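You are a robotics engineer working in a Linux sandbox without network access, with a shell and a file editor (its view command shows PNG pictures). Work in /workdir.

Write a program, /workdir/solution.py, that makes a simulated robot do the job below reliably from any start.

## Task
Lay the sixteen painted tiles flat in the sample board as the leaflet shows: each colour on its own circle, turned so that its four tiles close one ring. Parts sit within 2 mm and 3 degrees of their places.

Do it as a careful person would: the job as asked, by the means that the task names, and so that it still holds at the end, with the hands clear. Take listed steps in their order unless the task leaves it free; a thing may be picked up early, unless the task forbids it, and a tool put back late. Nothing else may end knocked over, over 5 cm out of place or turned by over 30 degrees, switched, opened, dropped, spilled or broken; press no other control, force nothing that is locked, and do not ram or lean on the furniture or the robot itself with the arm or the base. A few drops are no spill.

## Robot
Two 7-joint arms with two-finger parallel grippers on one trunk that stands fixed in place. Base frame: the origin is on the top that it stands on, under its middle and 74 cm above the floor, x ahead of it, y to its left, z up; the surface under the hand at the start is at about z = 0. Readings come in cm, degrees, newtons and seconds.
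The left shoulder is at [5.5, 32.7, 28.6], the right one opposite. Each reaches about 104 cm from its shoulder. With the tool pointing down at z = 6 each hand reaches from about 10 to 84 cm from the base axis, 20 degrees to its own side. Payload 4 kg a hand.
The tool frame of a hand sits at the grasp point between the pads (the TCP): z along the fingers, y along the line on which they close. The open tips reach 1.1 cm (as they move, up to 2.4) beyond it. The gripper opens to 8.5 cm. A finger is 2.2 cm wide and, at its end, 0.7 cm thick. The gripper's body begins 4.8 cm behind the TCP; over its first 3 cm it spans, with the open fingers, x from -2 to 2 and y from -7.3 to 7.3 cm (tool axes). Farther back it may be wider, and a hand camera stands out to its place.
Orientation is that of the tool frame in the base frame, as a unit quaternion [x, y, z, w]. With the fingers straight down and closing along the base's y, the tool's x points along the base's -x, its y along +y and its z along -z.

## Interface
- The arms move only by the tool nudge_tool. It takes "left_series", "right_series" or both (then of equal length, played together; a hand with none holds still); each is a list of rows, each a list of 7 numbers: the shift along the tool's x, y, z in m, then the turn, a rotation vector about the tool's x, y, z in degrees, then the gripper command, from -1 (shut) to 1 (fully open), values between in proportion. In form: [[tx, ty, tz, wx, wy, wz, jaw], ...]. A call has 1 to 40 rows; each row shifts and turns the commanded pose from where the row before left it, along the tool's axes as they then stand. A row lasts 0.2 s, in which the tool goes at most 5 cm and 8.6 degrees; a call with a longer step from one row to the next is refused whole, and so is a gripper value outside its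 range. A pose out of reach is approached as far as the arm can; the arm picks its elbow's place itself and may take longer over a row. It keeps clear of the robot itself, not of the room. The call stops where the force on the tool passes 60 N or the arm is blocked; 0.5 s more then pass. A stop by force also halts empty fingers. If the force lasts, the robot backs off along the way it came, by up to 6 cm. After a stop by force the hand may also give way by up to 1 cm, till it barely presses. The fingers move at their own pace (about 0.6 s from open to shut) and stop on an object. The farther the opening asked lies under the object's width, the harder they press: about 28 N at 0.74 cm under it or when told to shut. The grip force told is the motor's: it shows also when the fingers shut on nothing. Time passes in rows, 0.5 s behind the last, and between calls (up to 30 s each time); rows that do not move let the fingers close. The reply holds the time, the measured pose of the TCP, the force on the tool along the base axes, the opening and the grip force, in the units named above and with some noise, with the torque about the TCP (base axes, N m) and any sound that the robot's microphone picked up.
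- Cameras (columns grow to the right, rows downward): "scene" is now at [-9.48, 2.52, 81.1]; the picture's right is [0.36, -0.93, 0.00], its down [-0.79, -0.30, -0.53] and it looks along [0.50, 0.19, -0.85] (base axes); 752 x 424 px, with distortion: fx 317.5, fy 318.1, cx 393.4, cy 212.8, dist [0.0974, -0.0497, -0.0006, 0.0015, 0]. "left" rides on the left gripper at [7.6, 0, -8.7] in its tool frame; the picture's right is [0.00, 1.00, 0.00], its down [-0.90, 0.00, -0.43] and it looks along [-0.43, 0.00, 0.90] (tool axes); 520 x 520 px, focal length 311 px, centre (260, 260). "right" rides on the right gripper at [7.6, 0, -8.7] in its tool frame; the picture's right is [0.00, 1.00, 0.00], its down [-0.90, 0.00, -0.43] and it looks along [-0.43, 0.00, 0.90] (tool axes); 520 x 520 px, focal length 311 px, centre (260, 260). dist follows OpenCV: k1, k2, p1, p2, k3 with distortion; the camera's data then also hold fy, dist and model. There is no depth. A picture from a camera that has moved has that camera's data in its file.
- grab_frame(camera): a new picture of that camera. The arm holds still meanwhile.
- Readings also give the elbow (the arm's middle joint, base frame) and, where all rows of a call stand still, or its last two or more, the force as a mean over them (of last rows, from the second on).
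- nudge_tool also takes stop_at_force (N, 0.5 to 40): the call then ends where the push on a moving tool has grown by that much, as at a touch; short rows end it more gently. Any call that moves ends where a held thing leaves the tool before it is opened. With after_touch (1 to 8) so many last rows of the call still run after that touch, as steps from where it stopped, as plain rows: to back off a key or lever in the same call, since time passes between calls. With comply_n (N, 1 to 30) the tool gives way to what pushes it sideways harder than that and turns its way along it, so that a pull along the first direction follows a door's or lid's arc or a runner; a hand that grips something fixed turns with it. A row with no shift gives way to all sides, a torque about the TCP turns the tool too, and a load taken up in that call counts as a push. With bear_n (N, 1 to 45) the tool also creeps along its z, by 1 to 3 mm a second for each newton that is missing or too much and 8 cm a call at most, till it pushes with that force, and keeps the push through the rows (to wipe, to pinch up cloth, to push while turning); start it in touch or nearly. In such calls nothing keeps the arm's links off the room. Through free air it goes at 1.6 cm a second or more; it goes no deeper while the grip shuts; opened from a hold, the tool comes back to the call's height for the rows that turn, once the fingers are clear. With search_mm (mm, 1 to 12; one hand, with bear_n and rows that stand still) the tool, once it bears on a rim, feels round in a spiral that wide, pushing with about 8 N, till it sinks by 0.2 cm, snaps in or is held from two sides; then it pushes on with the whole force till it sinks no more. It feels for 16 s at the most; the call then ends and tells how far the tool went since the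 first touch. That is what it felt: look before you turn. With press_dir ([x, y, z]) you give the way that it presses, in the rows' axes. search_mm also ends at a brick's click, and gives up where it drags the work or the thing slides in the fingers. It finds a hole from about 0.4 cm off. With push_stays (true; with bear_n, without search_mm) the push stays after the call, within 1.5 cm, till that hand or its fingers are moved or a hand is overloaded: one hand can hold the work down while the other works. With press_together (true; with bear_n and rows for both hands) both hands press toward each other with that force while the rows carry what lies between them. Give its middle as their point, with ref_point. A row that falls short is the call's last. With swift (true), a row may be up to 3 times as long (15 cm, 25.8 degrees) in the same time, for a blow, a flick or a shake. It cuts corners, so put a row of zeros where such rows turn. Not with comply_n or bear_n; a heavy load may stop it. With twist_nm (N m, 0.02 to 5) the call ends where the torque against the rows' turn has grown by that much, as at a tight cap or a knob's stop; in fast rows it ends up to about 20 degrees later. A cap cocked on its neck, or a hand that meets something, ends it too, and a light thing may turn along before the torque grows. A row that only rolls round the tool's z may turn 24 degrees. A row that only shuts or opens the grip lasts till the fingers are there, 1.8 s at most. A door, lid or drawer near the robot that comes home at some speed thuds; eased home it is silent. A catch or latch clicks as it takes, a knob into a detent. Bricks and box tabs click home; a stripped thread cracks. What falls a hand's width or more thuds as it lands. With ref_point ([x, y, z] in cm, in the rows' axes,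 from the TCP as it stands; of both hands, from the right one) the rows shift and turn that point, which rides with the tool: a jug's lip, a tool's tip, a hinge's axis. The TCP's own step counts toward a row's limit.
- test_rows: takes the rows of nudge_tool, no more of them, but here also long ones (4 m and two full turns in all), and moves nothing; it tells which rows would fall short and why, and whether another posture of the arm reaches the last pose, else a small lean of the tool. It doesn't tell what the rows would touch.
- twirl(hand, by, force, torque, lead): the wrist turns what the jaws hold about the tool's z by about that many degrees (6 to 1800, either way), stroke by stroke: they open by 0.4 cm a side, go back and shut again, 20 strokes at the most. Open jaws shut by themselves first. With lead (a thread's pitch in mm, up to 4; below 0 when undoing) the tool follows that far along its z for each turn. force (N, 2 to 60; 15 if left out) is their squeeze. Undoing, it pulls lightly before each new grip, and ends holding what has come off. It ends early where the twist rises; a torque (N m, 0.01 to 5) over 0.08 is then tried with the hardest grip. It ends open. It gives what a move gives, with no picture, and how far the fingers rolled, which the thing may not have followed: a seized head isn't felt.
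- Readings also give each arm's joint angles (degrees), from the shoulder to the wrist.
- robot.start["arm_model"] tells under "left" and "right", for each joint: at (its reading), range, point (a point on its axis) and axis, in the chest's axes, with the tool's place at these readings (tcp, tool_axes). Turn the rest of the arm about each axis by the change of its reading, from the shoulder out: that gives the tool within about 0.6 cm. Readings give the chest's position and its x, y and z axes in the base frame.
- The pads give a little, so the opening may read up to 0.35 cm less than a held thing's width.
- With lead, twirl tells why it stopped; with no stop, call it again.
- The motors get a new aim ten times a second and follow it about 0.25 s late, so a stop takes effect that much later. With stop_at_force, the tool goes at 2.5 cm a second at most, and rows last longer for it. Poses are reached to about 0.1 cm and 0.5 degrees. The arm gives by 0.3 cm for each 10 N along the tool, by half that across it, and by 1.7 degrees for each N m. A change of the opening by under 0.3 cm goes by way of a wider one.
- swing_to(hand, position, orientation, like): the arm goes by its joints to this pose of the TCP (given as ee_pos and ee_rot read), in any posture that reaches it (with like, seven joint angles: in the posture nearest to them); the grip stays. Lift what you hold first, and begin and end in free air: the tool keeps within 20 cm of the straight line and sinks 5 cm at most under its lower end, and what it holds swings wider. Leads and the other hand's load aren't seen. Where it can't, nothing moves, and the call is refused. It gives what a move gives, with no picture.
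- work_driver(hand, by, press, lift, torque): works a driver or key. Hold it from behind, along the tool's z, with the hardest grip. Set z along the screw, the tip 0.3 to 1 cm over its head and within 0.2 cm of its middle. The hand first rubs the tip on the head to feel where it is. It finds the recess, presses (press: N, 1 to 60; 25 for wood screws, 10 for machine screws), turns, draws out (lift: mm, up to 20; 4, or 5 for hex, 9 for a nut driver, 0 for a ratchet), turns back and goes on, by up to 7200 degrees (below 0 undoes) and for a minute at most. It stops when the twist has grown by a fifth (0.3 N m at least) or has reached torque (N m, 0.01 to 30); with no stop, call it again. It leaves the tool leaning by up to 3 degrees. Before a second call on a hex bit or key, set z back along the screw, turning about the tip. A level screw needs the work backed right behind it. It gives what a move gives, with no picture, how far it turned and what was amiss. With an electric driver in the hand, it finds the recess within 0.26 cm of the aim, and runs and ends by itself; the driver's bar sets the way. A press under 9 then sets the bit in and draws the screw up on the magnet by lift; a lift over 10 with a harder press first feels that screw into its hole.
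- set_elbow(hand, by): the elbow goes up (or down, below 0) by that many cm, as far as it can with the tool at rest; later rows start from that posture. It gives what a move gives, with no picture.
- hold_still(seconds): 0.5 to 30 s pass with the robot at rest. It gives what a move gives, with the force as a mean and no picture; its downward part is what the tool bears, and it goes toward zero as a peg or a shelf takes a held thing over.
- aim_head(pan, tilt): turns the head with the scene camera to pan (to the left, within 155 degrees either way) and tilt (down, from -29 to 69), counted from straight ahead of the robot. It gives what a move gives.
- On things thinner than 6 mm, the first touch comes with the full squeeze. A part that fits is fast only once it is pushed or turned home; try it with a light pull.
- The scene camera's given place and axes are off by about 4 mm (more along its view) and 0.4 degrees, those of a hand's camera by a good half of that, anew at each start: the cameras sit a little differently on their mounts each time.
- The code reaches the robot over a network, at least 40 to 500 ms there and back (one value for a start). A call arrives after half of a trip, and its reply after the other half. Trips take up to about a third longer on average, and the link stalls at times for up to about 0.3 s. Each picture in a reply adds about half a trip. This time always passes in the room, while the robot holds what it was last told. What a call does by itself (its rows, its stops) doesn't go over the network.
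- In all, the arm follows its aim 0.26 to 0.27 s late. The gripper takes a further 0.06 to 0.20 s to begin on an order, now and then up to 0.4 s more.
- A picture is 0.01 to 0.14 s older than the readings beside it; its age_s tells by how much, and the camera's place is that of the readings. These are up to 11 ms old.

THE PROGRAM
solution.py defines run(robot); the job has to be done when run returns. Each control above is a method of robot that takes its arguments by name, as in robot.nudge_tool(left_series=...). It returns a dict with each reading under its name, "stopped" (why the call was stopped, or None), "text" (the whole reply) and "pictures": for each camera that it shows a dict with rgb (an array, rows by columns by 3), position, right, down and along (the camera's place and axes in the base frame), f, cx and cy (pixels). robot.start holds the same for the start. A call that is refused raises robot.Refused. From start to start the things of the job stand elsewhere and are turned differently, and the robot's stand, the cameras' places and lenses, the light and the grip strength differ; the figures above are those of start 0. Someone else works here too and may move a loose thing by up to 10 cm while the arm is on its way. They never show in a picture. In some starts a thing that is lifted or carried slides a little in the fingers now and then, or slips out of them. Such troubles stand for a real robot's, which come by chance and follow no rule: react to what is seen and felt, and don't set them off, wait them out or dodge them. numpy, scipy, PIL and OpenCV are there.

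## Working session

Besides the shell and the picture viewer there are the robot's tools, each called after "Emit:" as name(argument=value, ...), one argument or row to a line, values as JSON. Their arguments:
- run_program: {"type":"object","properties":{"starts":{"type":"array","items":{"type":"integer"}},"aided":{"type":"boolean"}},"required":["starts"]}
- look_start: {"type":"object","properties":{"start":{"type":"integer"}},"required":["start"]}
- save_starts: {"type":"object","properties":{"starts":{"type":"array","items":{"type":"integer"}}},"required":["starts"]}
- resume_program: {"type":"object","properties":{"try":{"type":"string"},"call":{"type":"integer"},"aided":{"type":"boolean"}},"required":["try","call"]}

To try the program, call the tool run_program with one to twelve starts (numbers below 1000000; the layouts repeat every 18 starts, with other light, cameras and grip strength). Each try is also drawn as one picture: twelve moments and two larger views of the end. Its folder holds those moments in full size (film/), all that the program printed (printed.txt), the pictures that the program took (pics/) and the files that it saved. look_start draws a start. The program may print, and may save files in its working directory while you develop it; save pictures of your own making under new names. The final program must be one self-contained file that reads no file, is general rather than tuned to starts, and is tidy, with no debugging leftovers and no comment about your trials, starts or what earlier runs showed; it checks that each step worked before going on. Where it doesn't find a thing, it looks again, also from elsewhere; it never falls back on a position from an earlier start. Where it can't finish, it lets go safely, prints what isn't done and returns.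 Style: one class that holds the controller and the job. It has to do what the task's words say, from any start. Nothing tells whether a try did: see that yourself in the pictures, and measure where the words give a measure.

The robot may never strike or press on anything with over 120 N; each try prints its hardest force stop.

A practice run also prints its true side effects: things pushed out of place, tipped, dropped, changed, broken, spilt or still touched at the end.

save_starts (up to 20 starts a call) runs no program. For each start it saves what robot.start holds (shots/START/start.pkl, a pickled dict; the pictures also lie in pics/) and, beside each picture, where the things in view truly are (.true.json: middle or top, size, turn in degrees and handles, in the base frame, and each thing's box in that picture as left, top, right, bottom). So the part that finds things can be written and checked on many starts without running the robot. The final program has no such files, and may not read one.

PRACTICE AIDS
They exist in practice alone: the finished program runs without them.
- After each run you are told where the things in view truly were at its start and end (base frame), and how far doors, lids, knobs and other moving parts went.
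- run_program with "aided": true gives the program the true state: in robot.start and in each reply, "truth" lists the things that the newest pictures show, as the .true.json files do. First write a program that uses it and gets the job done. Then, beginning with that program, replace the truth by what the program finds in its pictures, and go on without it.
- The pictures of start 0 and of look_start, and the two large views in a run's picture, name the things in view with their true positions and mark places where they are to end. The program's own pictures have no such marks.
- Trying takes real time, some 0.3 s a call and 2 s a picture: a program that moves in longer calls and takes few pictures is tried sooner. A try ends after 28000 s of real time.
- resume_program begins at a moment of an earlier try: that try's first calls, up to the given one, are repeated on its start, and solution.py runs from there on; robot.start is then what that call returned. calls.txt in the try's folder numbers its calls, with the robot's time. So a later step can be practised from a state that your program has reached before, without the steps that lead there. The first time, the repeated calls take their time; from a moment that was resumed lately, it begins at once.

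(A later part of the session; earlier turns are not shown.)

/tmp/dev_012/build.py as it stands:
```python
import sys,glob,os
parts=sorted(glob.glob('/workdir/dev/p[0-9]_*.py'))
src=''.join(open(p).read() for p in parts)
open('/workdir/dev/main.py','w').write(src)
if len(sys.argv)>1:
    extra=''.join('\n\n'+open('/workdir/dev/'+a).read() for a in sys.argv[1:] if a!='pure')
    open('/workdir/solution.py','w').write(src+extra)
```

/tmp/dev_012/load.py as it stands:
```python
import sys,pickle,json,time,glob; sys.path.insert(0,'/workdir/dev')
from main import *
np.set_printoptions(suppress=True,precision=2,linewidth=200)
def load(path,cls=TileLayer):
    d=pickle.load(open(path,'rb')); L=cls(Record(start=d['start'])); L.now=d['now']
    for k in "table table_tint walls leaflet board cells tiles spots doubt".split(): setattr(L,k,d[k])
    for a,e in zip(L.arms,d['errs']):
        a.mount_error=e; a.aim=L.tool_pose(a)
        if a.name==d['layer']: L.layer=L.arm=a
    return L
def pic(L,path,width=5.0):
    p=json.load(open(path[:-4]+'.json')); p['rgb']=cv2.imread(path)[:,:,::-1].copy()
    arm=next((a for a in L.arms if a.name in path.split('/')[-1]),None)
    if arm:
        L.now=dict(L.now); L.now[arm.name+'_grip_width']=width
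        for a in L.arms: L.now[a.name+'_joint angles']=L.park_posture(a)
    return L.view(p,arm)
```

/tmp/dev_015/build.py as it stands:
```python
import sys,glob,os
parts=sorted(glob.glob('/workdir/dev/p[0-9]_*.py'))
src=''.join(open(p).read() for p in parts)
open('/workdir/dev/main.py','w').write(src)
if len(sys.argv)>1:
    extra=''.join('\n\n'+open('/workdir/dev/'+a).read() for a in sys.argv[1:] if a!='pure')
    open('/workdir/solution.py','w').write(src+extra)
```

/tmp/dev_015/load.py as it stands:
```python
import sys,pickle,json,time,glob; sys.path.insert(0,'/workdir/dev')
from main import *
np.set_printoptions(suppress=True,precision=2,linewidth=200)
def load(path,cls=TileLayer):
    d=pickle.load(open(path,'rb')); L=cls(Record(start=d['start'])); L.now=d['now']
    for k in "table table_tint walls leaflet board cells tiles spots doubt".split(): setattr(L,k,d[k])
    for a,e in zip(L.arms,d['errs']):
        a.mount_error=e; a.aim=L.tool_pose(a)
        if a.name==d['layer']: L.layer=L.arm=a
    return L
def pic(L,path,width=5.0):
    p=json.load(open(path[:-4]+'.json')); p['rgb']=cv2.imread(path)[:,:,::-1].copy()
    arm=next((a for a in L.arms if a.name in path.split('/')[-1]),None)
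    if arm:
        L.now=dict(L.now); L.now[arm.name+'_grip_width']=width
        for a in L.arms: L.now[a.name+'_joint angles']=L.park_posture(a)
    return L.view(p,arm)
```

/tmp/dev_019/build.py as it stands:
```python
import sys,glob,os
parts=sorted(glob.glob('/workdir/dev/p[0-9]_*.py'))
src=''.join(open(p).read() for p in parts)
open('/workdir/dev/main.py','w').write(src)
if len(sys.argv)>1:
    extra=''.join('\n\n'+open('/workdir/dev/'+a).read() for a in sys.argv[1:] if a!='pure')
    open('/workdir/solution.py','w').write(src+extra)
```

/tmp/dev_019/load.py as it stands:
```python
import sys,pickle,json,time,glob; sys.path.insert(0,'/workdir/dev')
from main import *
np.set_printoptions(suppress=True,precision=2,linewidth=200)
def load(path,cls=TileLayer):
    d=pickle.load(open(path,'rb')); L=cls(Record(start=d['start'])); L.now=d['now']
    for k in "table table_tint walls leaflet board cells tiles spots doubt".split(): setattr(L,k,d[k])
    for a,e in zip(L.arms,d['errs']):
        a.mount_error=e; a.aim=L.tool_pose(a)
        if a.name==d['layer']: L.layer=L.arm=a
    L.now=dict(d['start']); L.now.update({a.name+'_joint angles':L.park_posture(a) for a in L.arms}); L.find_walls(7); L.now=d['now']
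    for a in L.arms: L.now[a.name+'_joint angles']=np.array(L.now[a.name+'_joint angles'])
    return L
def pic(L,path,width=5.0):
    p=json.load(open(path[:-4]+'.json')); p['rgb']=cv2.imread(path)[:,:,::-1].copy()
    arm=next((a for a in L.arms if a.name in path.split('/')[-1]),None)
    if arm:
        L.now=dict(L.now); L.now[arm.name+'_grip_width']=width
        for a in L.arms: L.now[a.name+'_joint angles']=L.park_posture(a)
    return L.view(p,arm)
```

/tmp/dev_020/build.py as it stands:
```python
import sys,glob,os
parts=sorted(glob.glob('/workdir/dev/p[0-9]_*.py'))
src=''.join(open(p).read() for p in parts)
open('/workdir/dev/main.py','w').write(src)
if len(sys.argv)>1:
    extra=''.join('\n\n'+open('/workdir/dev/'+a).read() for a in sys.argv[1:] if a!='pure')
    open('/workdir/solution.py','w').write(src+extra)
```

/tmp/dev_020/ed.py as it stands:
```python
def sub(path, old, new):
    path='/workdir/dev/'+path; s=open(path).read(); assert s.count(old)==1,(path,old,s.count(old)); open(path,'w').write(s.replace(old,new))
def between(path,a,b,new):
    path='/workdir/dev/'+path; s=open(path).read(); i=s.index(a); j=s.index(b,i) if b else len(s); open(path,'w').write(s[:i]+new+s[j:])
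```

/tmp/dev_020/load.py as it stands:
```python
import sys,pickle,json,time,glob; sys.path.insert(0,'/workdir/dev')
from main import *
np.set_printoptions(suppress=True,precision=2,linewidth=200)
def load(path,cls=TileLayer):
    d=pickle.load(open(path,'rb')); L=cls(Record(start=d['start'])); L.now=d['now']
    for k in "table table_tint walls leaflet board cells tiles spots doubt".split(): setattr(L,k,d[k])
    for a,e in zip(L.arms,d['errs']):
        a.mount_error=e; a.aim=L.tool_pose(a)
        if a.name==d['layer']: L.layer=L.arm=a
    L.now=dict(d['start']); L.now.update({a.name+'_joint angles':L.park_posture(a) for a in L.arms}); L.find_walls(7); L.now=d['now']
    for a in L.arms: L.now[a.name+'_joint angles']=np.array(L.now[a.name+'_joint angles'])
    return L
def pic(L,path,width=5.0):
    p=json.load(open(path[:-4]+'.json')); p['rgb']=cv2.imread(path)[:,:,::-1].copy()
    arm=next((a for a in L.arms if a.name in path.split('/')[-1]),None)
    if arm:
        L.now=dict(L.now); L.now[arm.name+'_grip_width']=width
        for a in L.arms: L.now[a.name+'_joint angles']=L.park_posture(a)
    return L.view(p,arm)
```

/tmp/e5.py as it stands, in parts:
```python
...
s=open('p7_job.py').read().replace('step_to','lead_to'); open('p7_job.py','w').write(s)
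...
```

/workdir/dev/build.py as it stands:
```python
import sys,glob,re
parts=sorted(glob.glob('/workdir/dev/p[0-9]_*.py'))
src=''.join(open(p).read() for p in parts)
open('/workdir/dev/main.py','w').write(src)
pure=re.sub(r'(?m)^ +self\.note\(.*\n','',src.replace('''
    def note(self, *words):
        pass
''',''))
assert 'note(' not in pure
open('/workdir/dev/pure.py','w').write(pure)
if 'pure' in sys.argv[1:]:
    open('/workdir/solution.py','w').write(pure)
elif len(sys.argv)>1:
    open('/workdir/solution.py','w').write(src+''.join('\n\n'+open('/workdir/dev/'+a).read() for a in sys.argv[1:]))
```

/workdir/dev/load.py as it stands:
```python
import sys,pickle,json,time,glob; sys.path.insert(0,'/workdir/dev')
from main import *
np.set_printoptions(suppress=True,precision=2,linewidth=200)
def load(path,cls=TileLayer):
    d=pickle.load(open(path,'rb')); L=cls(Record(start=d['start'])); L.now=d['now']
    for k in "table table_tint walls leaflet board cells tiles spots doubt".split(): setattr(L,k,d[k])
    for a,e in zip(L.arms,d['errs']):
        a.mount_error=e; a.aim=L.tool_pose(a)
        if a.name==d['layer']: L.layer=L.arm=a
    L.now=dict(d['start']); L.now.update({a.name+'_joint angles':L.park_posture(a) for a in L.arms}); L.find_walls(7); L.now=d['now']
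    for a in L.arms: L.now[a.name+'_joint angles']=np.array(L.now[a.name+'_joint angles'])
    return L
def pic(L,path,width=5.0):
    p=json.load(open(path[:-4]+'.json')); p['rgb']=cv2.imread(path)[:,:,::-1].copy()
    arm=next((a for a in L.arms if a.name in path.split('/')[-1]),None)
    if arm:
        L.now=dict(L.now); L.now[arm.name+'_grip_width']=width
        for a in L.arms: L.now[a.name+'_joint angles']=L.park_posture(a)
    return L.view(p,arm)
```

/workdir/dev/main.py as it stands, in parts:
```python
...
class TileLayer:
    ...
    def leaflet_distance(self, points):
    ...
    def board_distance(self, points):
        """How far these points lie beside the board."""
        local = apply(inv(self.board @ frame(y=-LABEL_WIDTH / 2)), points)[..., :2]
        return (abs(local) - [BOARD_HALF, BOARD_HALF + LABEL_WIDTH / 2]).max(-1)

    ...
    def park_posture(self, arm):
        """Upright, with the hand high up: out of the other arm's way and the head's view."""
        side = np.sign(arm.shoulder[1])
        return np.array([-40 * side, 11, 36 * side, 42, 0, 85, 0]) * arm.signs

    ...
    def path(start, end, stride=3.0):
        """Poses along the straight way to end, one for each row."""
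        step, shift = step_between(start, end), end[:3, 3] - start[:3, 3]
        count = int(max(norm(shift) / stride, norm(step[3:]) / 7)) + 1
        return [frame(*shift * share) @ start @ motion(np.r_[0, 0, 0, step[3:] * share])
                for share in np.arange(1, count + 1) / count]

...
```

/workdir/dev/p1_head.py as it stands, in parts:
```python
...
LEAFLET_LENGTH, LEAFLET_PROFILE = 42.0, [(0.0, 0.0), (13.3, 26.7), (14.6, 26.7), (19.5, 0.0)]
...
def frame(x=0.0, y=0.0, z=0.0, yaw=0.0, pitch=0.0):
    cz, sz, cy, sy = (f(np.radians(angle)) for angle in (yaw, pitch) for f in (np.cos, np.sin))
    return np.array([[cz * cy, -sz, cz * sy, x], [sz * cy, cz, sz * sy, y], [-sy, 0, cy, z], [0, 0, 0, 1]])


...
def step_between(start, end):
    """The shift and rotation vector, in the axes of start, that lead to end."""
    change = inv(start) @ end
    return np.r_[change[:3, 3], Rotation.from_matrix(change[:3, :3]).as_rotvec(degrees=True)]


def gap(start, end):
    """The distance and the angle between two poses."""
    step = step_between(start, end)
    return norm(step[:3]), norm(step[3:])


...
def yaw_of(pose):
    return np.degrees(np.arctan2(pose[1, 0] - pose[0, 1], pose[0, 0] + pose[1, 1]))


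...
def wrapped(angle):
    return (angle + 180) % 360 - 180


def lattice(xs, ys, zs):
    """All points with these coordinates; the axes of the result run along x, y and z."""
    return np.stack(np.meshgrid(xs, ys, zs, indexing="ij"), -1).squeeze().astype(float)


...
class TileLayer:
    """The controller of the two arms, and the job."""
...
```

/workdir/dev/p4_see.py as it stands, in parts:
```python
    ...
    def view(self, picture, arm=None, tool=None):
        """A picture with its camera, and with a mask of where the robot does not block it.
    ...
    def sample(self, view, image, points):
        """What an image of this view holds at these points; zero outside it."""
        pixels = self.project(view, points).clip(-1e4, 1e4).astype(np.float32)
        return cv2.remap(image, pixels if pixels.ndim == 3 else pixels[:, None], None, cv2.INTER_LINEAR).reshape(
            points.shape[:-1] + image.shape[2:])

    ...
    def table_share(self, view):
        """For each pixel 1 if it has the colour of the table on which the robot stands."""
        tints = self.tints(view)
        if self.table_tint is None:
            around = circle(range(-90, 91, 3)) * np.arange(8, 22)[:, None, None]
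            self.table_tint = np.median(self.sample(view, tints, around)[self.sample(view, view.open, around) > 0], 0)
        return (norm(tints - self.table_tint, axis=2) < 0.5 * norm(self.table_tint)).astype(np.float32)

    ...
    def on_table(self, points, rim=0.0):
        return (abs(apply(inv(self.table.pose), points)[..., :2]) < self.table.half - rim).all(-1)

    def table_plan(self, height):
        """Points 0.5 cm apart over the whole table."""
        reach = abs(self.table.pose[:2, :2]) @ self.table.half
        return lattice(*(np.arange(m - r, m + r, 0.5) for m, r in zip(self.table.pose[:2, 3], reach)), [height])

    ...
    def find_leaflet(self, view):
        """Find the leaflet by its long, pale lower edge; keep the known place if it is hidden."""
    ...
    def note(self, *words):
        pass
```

View /tmp/m.png

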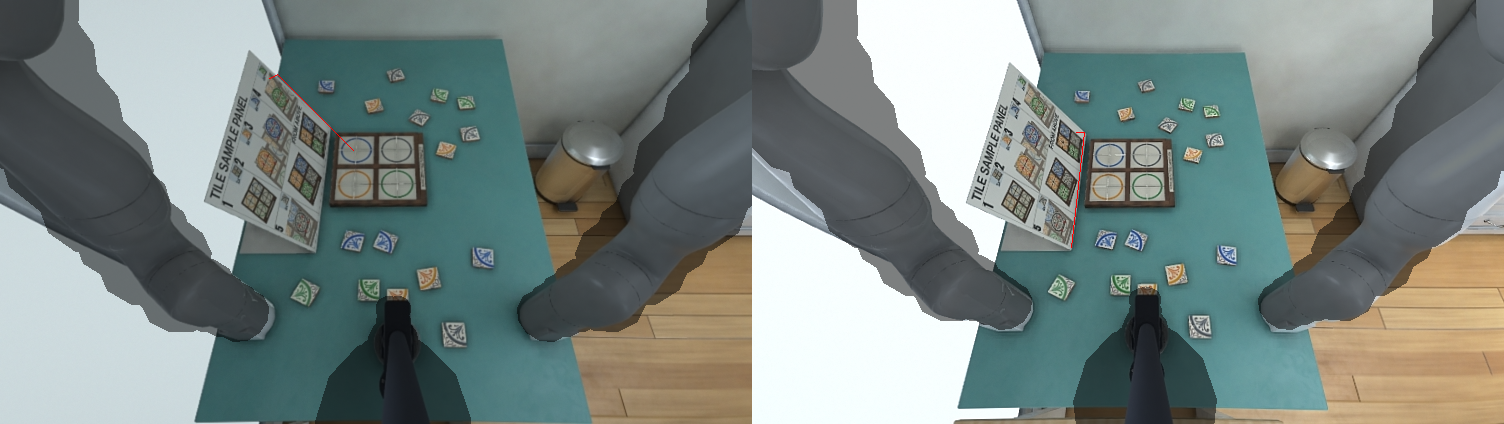

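```bash
cd /workdir; python3 - <<'E'
import sys; sys.path.insert(0,'/workdir/dev')
from ed import *
between('p4_see.py','    def find_leaflet(','    # ------------------------------------------------------------------ the board','''    def find_leaflet(self, view):
        """Find the leaflet by its long, pale lower edge and the table that it covers; if hidden, it keeps its place."""
        points = self.table_plan(0)
        possible = self.on_table(points) & (self.board_distance(points) > 0.5)
        known = self.sample(view, view.open, points) * self.on_table(points, 1.5) * possible
        table = known * self.sample(view, self.table_share(view), points)
        light = self.sample(view, view.rgb.mean(2), points)
        pale = (known - table) * (light > 0.8 * np.median(light[table > 0.5]))

        local = lattice(np.arange(-26, 26.1, 0.5), np.arange(-26, 26.1, 0.5), [0])
        along, depth = abs(local[..., 0]) <= LEAFLET_LENGTH / 2, local[..., 1]
        front, back, stand = (along & (depth > a) & (depth < b) for a, b in ((-1.6, 0), (0, 1.6), (1.6, 15)))
        edge = (front / front.sum() - back / back.sum()) / 2
        score, turn = self.best_match([table - pale, possible - table], [edge, stand / stand.sum()],
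                                      np.arange(0, 360, 1.5), 1.0)
        needed = 1.45
        if self.leaflet is not None:
            shift = norm(points - self.leaflet[:3, 3], axis=2)
            score, needed = score * (shift < 20), 0.15 + score[shift < 1.5].max(initial=needed)
        best = np.unravel_index(score.argmax(), score.shape)
        self.note("leaflet score", score[best], needed, points[best], turn[best])
        if score[best] > needed:
            self.leaflet = frame(*points[best], turn[best])

''')
E
python3 dev/build.py; cd dev; cat > t_leaf4.py <<'E'
from load import *
class D(TileLayer):
    def best_match(s,*a):
        s.last=TileLayer.best_match(*a); return s.last
for run in sys.argv[1:]:
    L=load(f'{run}/survey.pkl',D); L.now=dict(L.now); old=L.leaflet
    for a in L.arms: L.now[a.name+'_joint angles']=L.park_posture(a)
    fs=sorted(glob.glob(f'{run}/pics/*scene.png')); v=pic(L,fs[2]); L.leaflet=None; t0=time.time(); L.find_leaflet(v); t0=time.time()-t0
    score,turn=L.last; P=L.table_plan(0); far=(norm(P-old[:3,3],axis=2)>22)|(abs(wrapped(turn-yaw_of(old)))>15)
    out=[run[-8:],step_between(old,L.leaflet)[[0,1,5]],'true %.2f false %.2f'%(score.max(),score[far].max())]
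    B=L.board; L.board=frame(*old[:3,1]*(L.leaflet_distance(B[:3,3])/.895-12.6))@B; L.leaflet=None; L.find_leaflet(v); out+=['adjacent',L.leaflet is not None and step_between(old,L.leaflet)[[0,1,5]],L.last[0].max().round(2)]; L.board=B
    print(*out,round(t0,2),flush=True)
E
(OMP_NUM_THREADS=1 python3 t_leaf4.py ../runs/01[79]* ../runs/014*  > /tmp/a.txt 2>&1 &  OMP_NUM_THREADS=1 python3 t_leaf4.py ../runs/02[01]* > /tmp/b.txt 2>&1; wait); cat /tmp/a.txt /tmp/b.txt
```

```text
_start10 [0. 0. 0.] true 1.97 false 1.46 adjacent [0.  0.5 0. ] 1.63 2.24
_start11 [ 0. -0.  0.] true 1.91 false 1.46 adjacent [-0.5   0.03 -1.5 ] 1.65 1.69
7_start7 [0. 0. 0.] true 1.96 false 1.47 adjacent [0. 0. 0.] 1.6 1.6
7_start8 [0. 0. 0.] true 1.94 false 1.45 adjacent [0. 0. 0.] 1.55 1.89
7_start9 [0. 0. 0.] true 1.96 false 1.48 adjacent [0.  0.  1.5] 1.62 1.93
9_start0 [-0.  0.  0.] true 1.96 false 1.47 adjacent [0.5  0.01 0.  ] 1.6 1.8
_start12 [0. 0. 0.] true 1.67 false 1.46 adjacent [0. 0. 0.] 1.59 1.91
_start14 [-0.  0.  0.] true 1.93 false 1.48 adjacent [ 0.5   0.01 -1.5 ] 1.58 1.95
_start16 [0. 0. 0.] true 1.95 false 1.48 adjacent [0. 0. 0.] 1.58 1.88
_start17 [ 0.  0. -0.] true 1.95 false 1.47 adjacent [ 0.5   0.03 -0.  ] 1.57 2.38
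_start20 [0. 0. 0.] true 2.00 false 1.48 adjacent [0. 0. 0.] 1.64 1.82
_start28 [0. 0. 0.] true 1.96 false 1.48 adjacent [0. 0. 0.] 1.6 1.77
_start33 [0. 0. 0.] true 2.00 false 1.50 adjacent [0. 0. 0.] 1.61 1.57
_start13 [0. 0. 0.] true 1.96 false 1.45 adjacent [0.  0.5 0. ] 1.59 1.76
_start15 [0. 0. 0.] true 1.99 false 1.46 adjacent [0. 0. 0.] 1.61 1.54
4_start5 [0. 0. 0.] true 1.93 false 1.48 adjacent [0. 0. 0.] 1.58 1.44
4_start6 [0.5  0.01 0.  ] true 1.86 false 1.45 adjacent [0.99 0.53 0.  ] 1.57 1.46
_start21 [ 0.5  -0.03  0.  ] true 1.90 false 1.45 adjacent [-0.   0.  -1.5] 1.58 2.29
_start28 [0. 0. 0.] true 1.96 false 1.48 adjacent [0. 0. 0.] 1.6 1.67
_start33 [0. 0. 0.] true 1.99 false 1.50 adjacent [0. 0. 0.] 1.61 1.74
_start38 [0. 0. 0.] true 1.97 false 1.47 adjacent [-1.   0.5 -1.5] 1.64 1.82
_start44 [0. 0. 0.] true 1.95 false 1.45 adjacent [0. 0. 0.] 1.59 1.77
_start46 [0. 0. 0.] true 1.98 false 1.47 adjacent [0. 0. 0.] 1.63 2.12
_start51 [0. 0. 0.] true 1.98 false 1.50 adjacent [0. 0. 0.] 1.6 1.97
0_start8 [0. 0. 0.] true 1.93 false 1.45 adjacent [0. 0. 0.] 1.55 1.84
start100 [0. 0. 0.] true 1.96 false 1.47 adjacent [0. 0. 0.] 1.6 1.86
start101 [0. 0. 0.] true 1.90 false 1.47 adjacent [-0.5   0.03 -1.5 ] 1.65 2.71
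start102 [0. 0. 0.] true 1.84 false 1.45 adjacent [-0.5  0.   0. ] 1.54 1.82
start103 [0. 0. 0.] true 1.96 false 1.44 adjacent [-0.5  0.5  0. ] 1.58 1.67
start104 [-0.  0.  0.] true 1.92 false 1.46 adjacent [-0.  0.  0.] 1.6 1.63
start105 [0.38 0.16 0.  ] true 1.99 false 1.49 adjacent [0.38 0.16 0.  ] 1.61 1.68
start106 [0. 0. 0.] true 1.98 false 1.47 adjacent [0. 0. 0.] 1.61 1.53
start107 [ 0.  0. -0.] true 1.93 false 1.47 adjacent [-0.53  0.47 -0.  ] 1.58 1.54
start108 [0. 0. 0.] true 1.95 false 1.45 adjacent [0. 0. 0.] 1.58 1.63
start109 [ 0.  0. -0.] true 1.94 false 1.49 adjacent [ 0.  0. -0.] 1.59 1.52
_start28 [0. 0. 0.] true 1.96 false 1.47 adjacent [0. 0. 0.] 1.61 1.55
_start44 [0. 0. 0.] true 1.94 false 1.46 adjacent [-0.5  0.  -1.5] 1.56 1.17
```

```bash
cd /workdir/dev; cat > t_leaf5.py <<'E'
from load import *
class D(TileLayer):
    def note(s,*w): s.last=w
for run in sys.argv[1:]:
    L=load(f'{run}/survey.pkl',D); L.now=dict(L.now); old=L.leaflet; out=[]
    for a in L.arms: L.now[a.name+'_joint angles']=L.park_posture(a)
    for f in sorted(glob.glob(f'{run}/pics/*scene.png'))[3::2]:
        L.leaflet=old; L.find_leaflet(pic(L,f)); out.append(L.last[1]-L.last[2])
    v=pic(L,sorted(glob.glob(f'{run}/pics/*scene.png'))[2]); back=[]
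    for sh in ((2,0),(0,2),(-3,0),(5,0),(0,-3),(7,7)):
        L.leaflet=old@frame(*sh); L.find_leaflet(v); back.append(round(gap(old,L.leaflet)[0],1))
    print(run[-8:],'max excess %.2f'%max(out),np.array(back),flush=True)
E
(OMP_NUM_THREADS=1 python3 t_leaf5.py ../runs/021_start10[0-5] ../runs/019_start12  > /tmp/a.txt 2>&1 &  OMP_NUM_THREADS=1 python3 t_leaf5.py ../runs/021_start10[6-9] ../runs/020_start38 ../runs/020_start21 > /tmp/b.txt 2>&1; wait); cat /tmp/a.txt /tmp/b.txt
```

```text
start100 max excess -0.15 [2. 0. 3. 5. 0. 0.]
start101 max excess -0.14 [2. 0. 3. 5. 0. 0.]
start102 max excess -0.15 [2. 0. 3. 5. 0. 0.]
start103 max excess -0.06 [2. 0. 3. 5. 0. 0.]
start104 max excess -0.15 [2. 0. 3. 5. 0. 0.]
start105 max excess 0.19 [2.  0.4 3.  0.4 0.4 0.4]
_start12 max excess -0.15 [2. 0. 3. 5. 0. 0.]
start106 max excess -0.14 [2. 0. 3. 5. 0. 0.]
start107 max excess -0.13 [2. 0. 3. 5. 0. 0.]
start108 max excess -0.15 [2. 0. 3. 5. 0. 0.]
start109 max excess -0.15 [2. 0. 3. 5. 0. 0.]
_start38 max excess 0.36 [2. 0. 3. 0. 0. 0.]
_start21 max excess -0.05 [2.  0.5 3.  5.  0.5 0.5]
```

```bash
cd /workdir/dev; cat > t_leaf5.py <<'E'
from load import *
class D(TileLayer):
    def note(s,*w): s.last=w
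for run in sys.argv[1:]:
    L=load(f'{run}/survey.pkl',D); L.now=dict(L.now); old=L.leaflet; out=[]; Q={}; qs=[]
    for l in open(f'{run}/log.txt'):
        m=re.search(r'(?:swing_to|nudge_tool) (left|right) .*\[([^\]]*)\] room',l)
        if m: Q[m[1]+'_joint angles']=np.array(m[2].split(),float)
        if 'leaflet score' in l: qs.append(dict(Q))
    fs=sorted(glob.glob(f'{run}/pics/*scene.png'))[2:]; assert len(fs)==len(qs),(len(fs),len(qs))
    for f,q in list(zip(fs,qs))[1:]:
        L.now.update(q); L.leaflet=old; L.find_leaflet(pic(L,f)); out.append((L.last[1]-L.last[2]+.15,L.last[1],norm(L.last[3]-old[:3,3]),int(f[-13:-10])))
    out=np.array(out); print(run[-8:],'worst',out[np.argsort(-out[:,0])[:3]].round(2).tolist(),flush=True)
E
(OMP_NUM_THREADS=1 python3 t_leaf5.py ../runs/021_start10[1-4] ../runs/020_start{33,51}  > /tmp/a.txt 2>&1 &  OMP_NUM_THREADS=1 python3 t_leaf5.py ../runs/021_start10[6-9] ../runs/020_start38 ../runs/020_start21 > /tmp/b.txt 2>&1; wait); cat /tmp/a.txt /tmp/b.txt
```

```text
start101 worst [[0.02, 1.49, 2.06, 323.0], [0.02, 1.47, 18.67, 305.0], [0.01, 1.66, 1.5, 126.0]]
start102 worst [[0.0, 1.84, 0.5, 56.0], [0.0, 1.64, 0.5, 81.0], [0.0, 1.75, 0.5, 100.0]]
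start103 worst [[0.0, 1.45, 19.51, 239.0], [0.0, 1.52, 0.5, 68.0], [0.0, 1.95, 0.0, 149.0]]
start104 worst [[0.0, 1.92, 0.0, 60.0], [0.0, 1.56, 0.71, 81.0], [0.0, 1.7, 0.71, 100.0]]
_start33 worst [[0.04, 1.49, 19.5, 197.0], [0.0, 1.6, 0.71, 48.0], [0.0, 1.63, 0.0, 140.0]]
_start51 worst [[0.04, 1.49, 19.53, 190.0], [0.0, 1.52, 0.0, 67.0], [0.0, 1.61, 0.0, 129.0]]
start106 worst [[0.01, 1.46, 19.6, 226.0], [0.0, 1.45, 19.51, 72.0], [0.0, 1.85, 0.5, 210.0]]
start107 worst [[0.02, 1.47, 18.51, 50.0], [0.0, 1.91, 0.5, 135.0], [0.0, 1.91, 0.5, 197.0]]
start108 worst [[0.0, 1.95, 0.0, 61.0], [0.0, 1.6, 0.5, 79.0], [0.0, 1.94, 0.0, 119.0]]
start109 worst [[0.03, 1.48, 18.01, 175.0], [0.03, 1.48, 18.03, 62.0], [0.0, 1.52, 0.0, 78.0]]
_start38 worst [[0.01, 1.46, 18.0, 512.0], [0.01, 1.46, 18.0, 419.0], [0.0, 1.84, 5.0, 300.0]]
_start21 worst [[0.1, 1.6, 11.01, 202.0], [0.0, 1.66, 0.5, 71.0], [0.0, 1.9, 0.0, 128.0]]
```

```bash
cd /workdir; ls; ls dev; cat dev/build.py; wc -l dev/p*.py; awk 'length>120 {print FILENAME": "FNR": "length}' dev/p?_*.py
```

```text
dev
lay
pics
runs
shots
solution.py
start0
base.py
build.py
debug.py
ed.py
fake.py
fitboard.py
fitstrokes.py
geo.py
ink.npy
load.py
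main.py
main_old.py
mktemplate.py
mont.py
p1_head.py
p2_kin.py
p3_move.py
p4_see.py
p5_plan.py
p6_look.py
p7_job.py
pure.py
stats.py
t_b16.py
t_b16b.py
t_board.py
t_cases.py
t_cover.py
t_drag.py
t_follow.py
t_hand.py
t_ih2.py
t_ih3.py
t_inhand.py
t_leaf.py
t_leaf2.py
t_leaf3.py
t_leaf4.py
t_leaf5.py
t_moved.py
t_odd.py
t_park.py
t_probe.py
t_route.py
t_scene.py
x0.npy
x_depth.py
x_offset.py
x_probe.py
x_survey.py
import sys,glob,re
parts=sorted(glob.glob('/workdir/dev/p[0-9]_*.py'))
src=''.join(open(p).read() for p in parts)
open('/workdir/dev/main.py','w').write(src)
pure=re.sub(r'(?m)^ +self\.note\(.*\n','',src.replace('''
    def note(self, *words):
        pass
''',''))
assert 'note(' not in pure
open('/workdir/dev/pure.py','w').write(pure)
if 'pure' in sys.argv[1:]:
    open('/workdir/solution.py','w').write(pure)
elif len(sys.argv)>1:
    open('/workdir/solution.py','w').write(src+''.join('\n\n'+open('/workdir/dev/'+a).read() for a in sys.argv[1:]))
   158 dev/p1_head.py
   242 dev/p2_kin.py
   121 dev/p3_move.py
   386 dev/p4_see.py
   138 dev/p5_plan.py
   155 dev/p6_look.py
   223 dev/p7_job.py
  1409 dev/pure.py
  2832 total
dev/p4_see.py: 197: 121
dev/p4_see.py: 252: 127
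dev/p4_see.py: 366: 123
dev/p6_look.py: 27: 126
dev/p6_look.py: 92: 128
dev/p6_look.py: 115: 138
dev/p6_look.py: 131: 124
dev/p7_job.py: 73: 139
dev/p7_job.py: 80: 161
dev/p7_job.py: 115: 209
```

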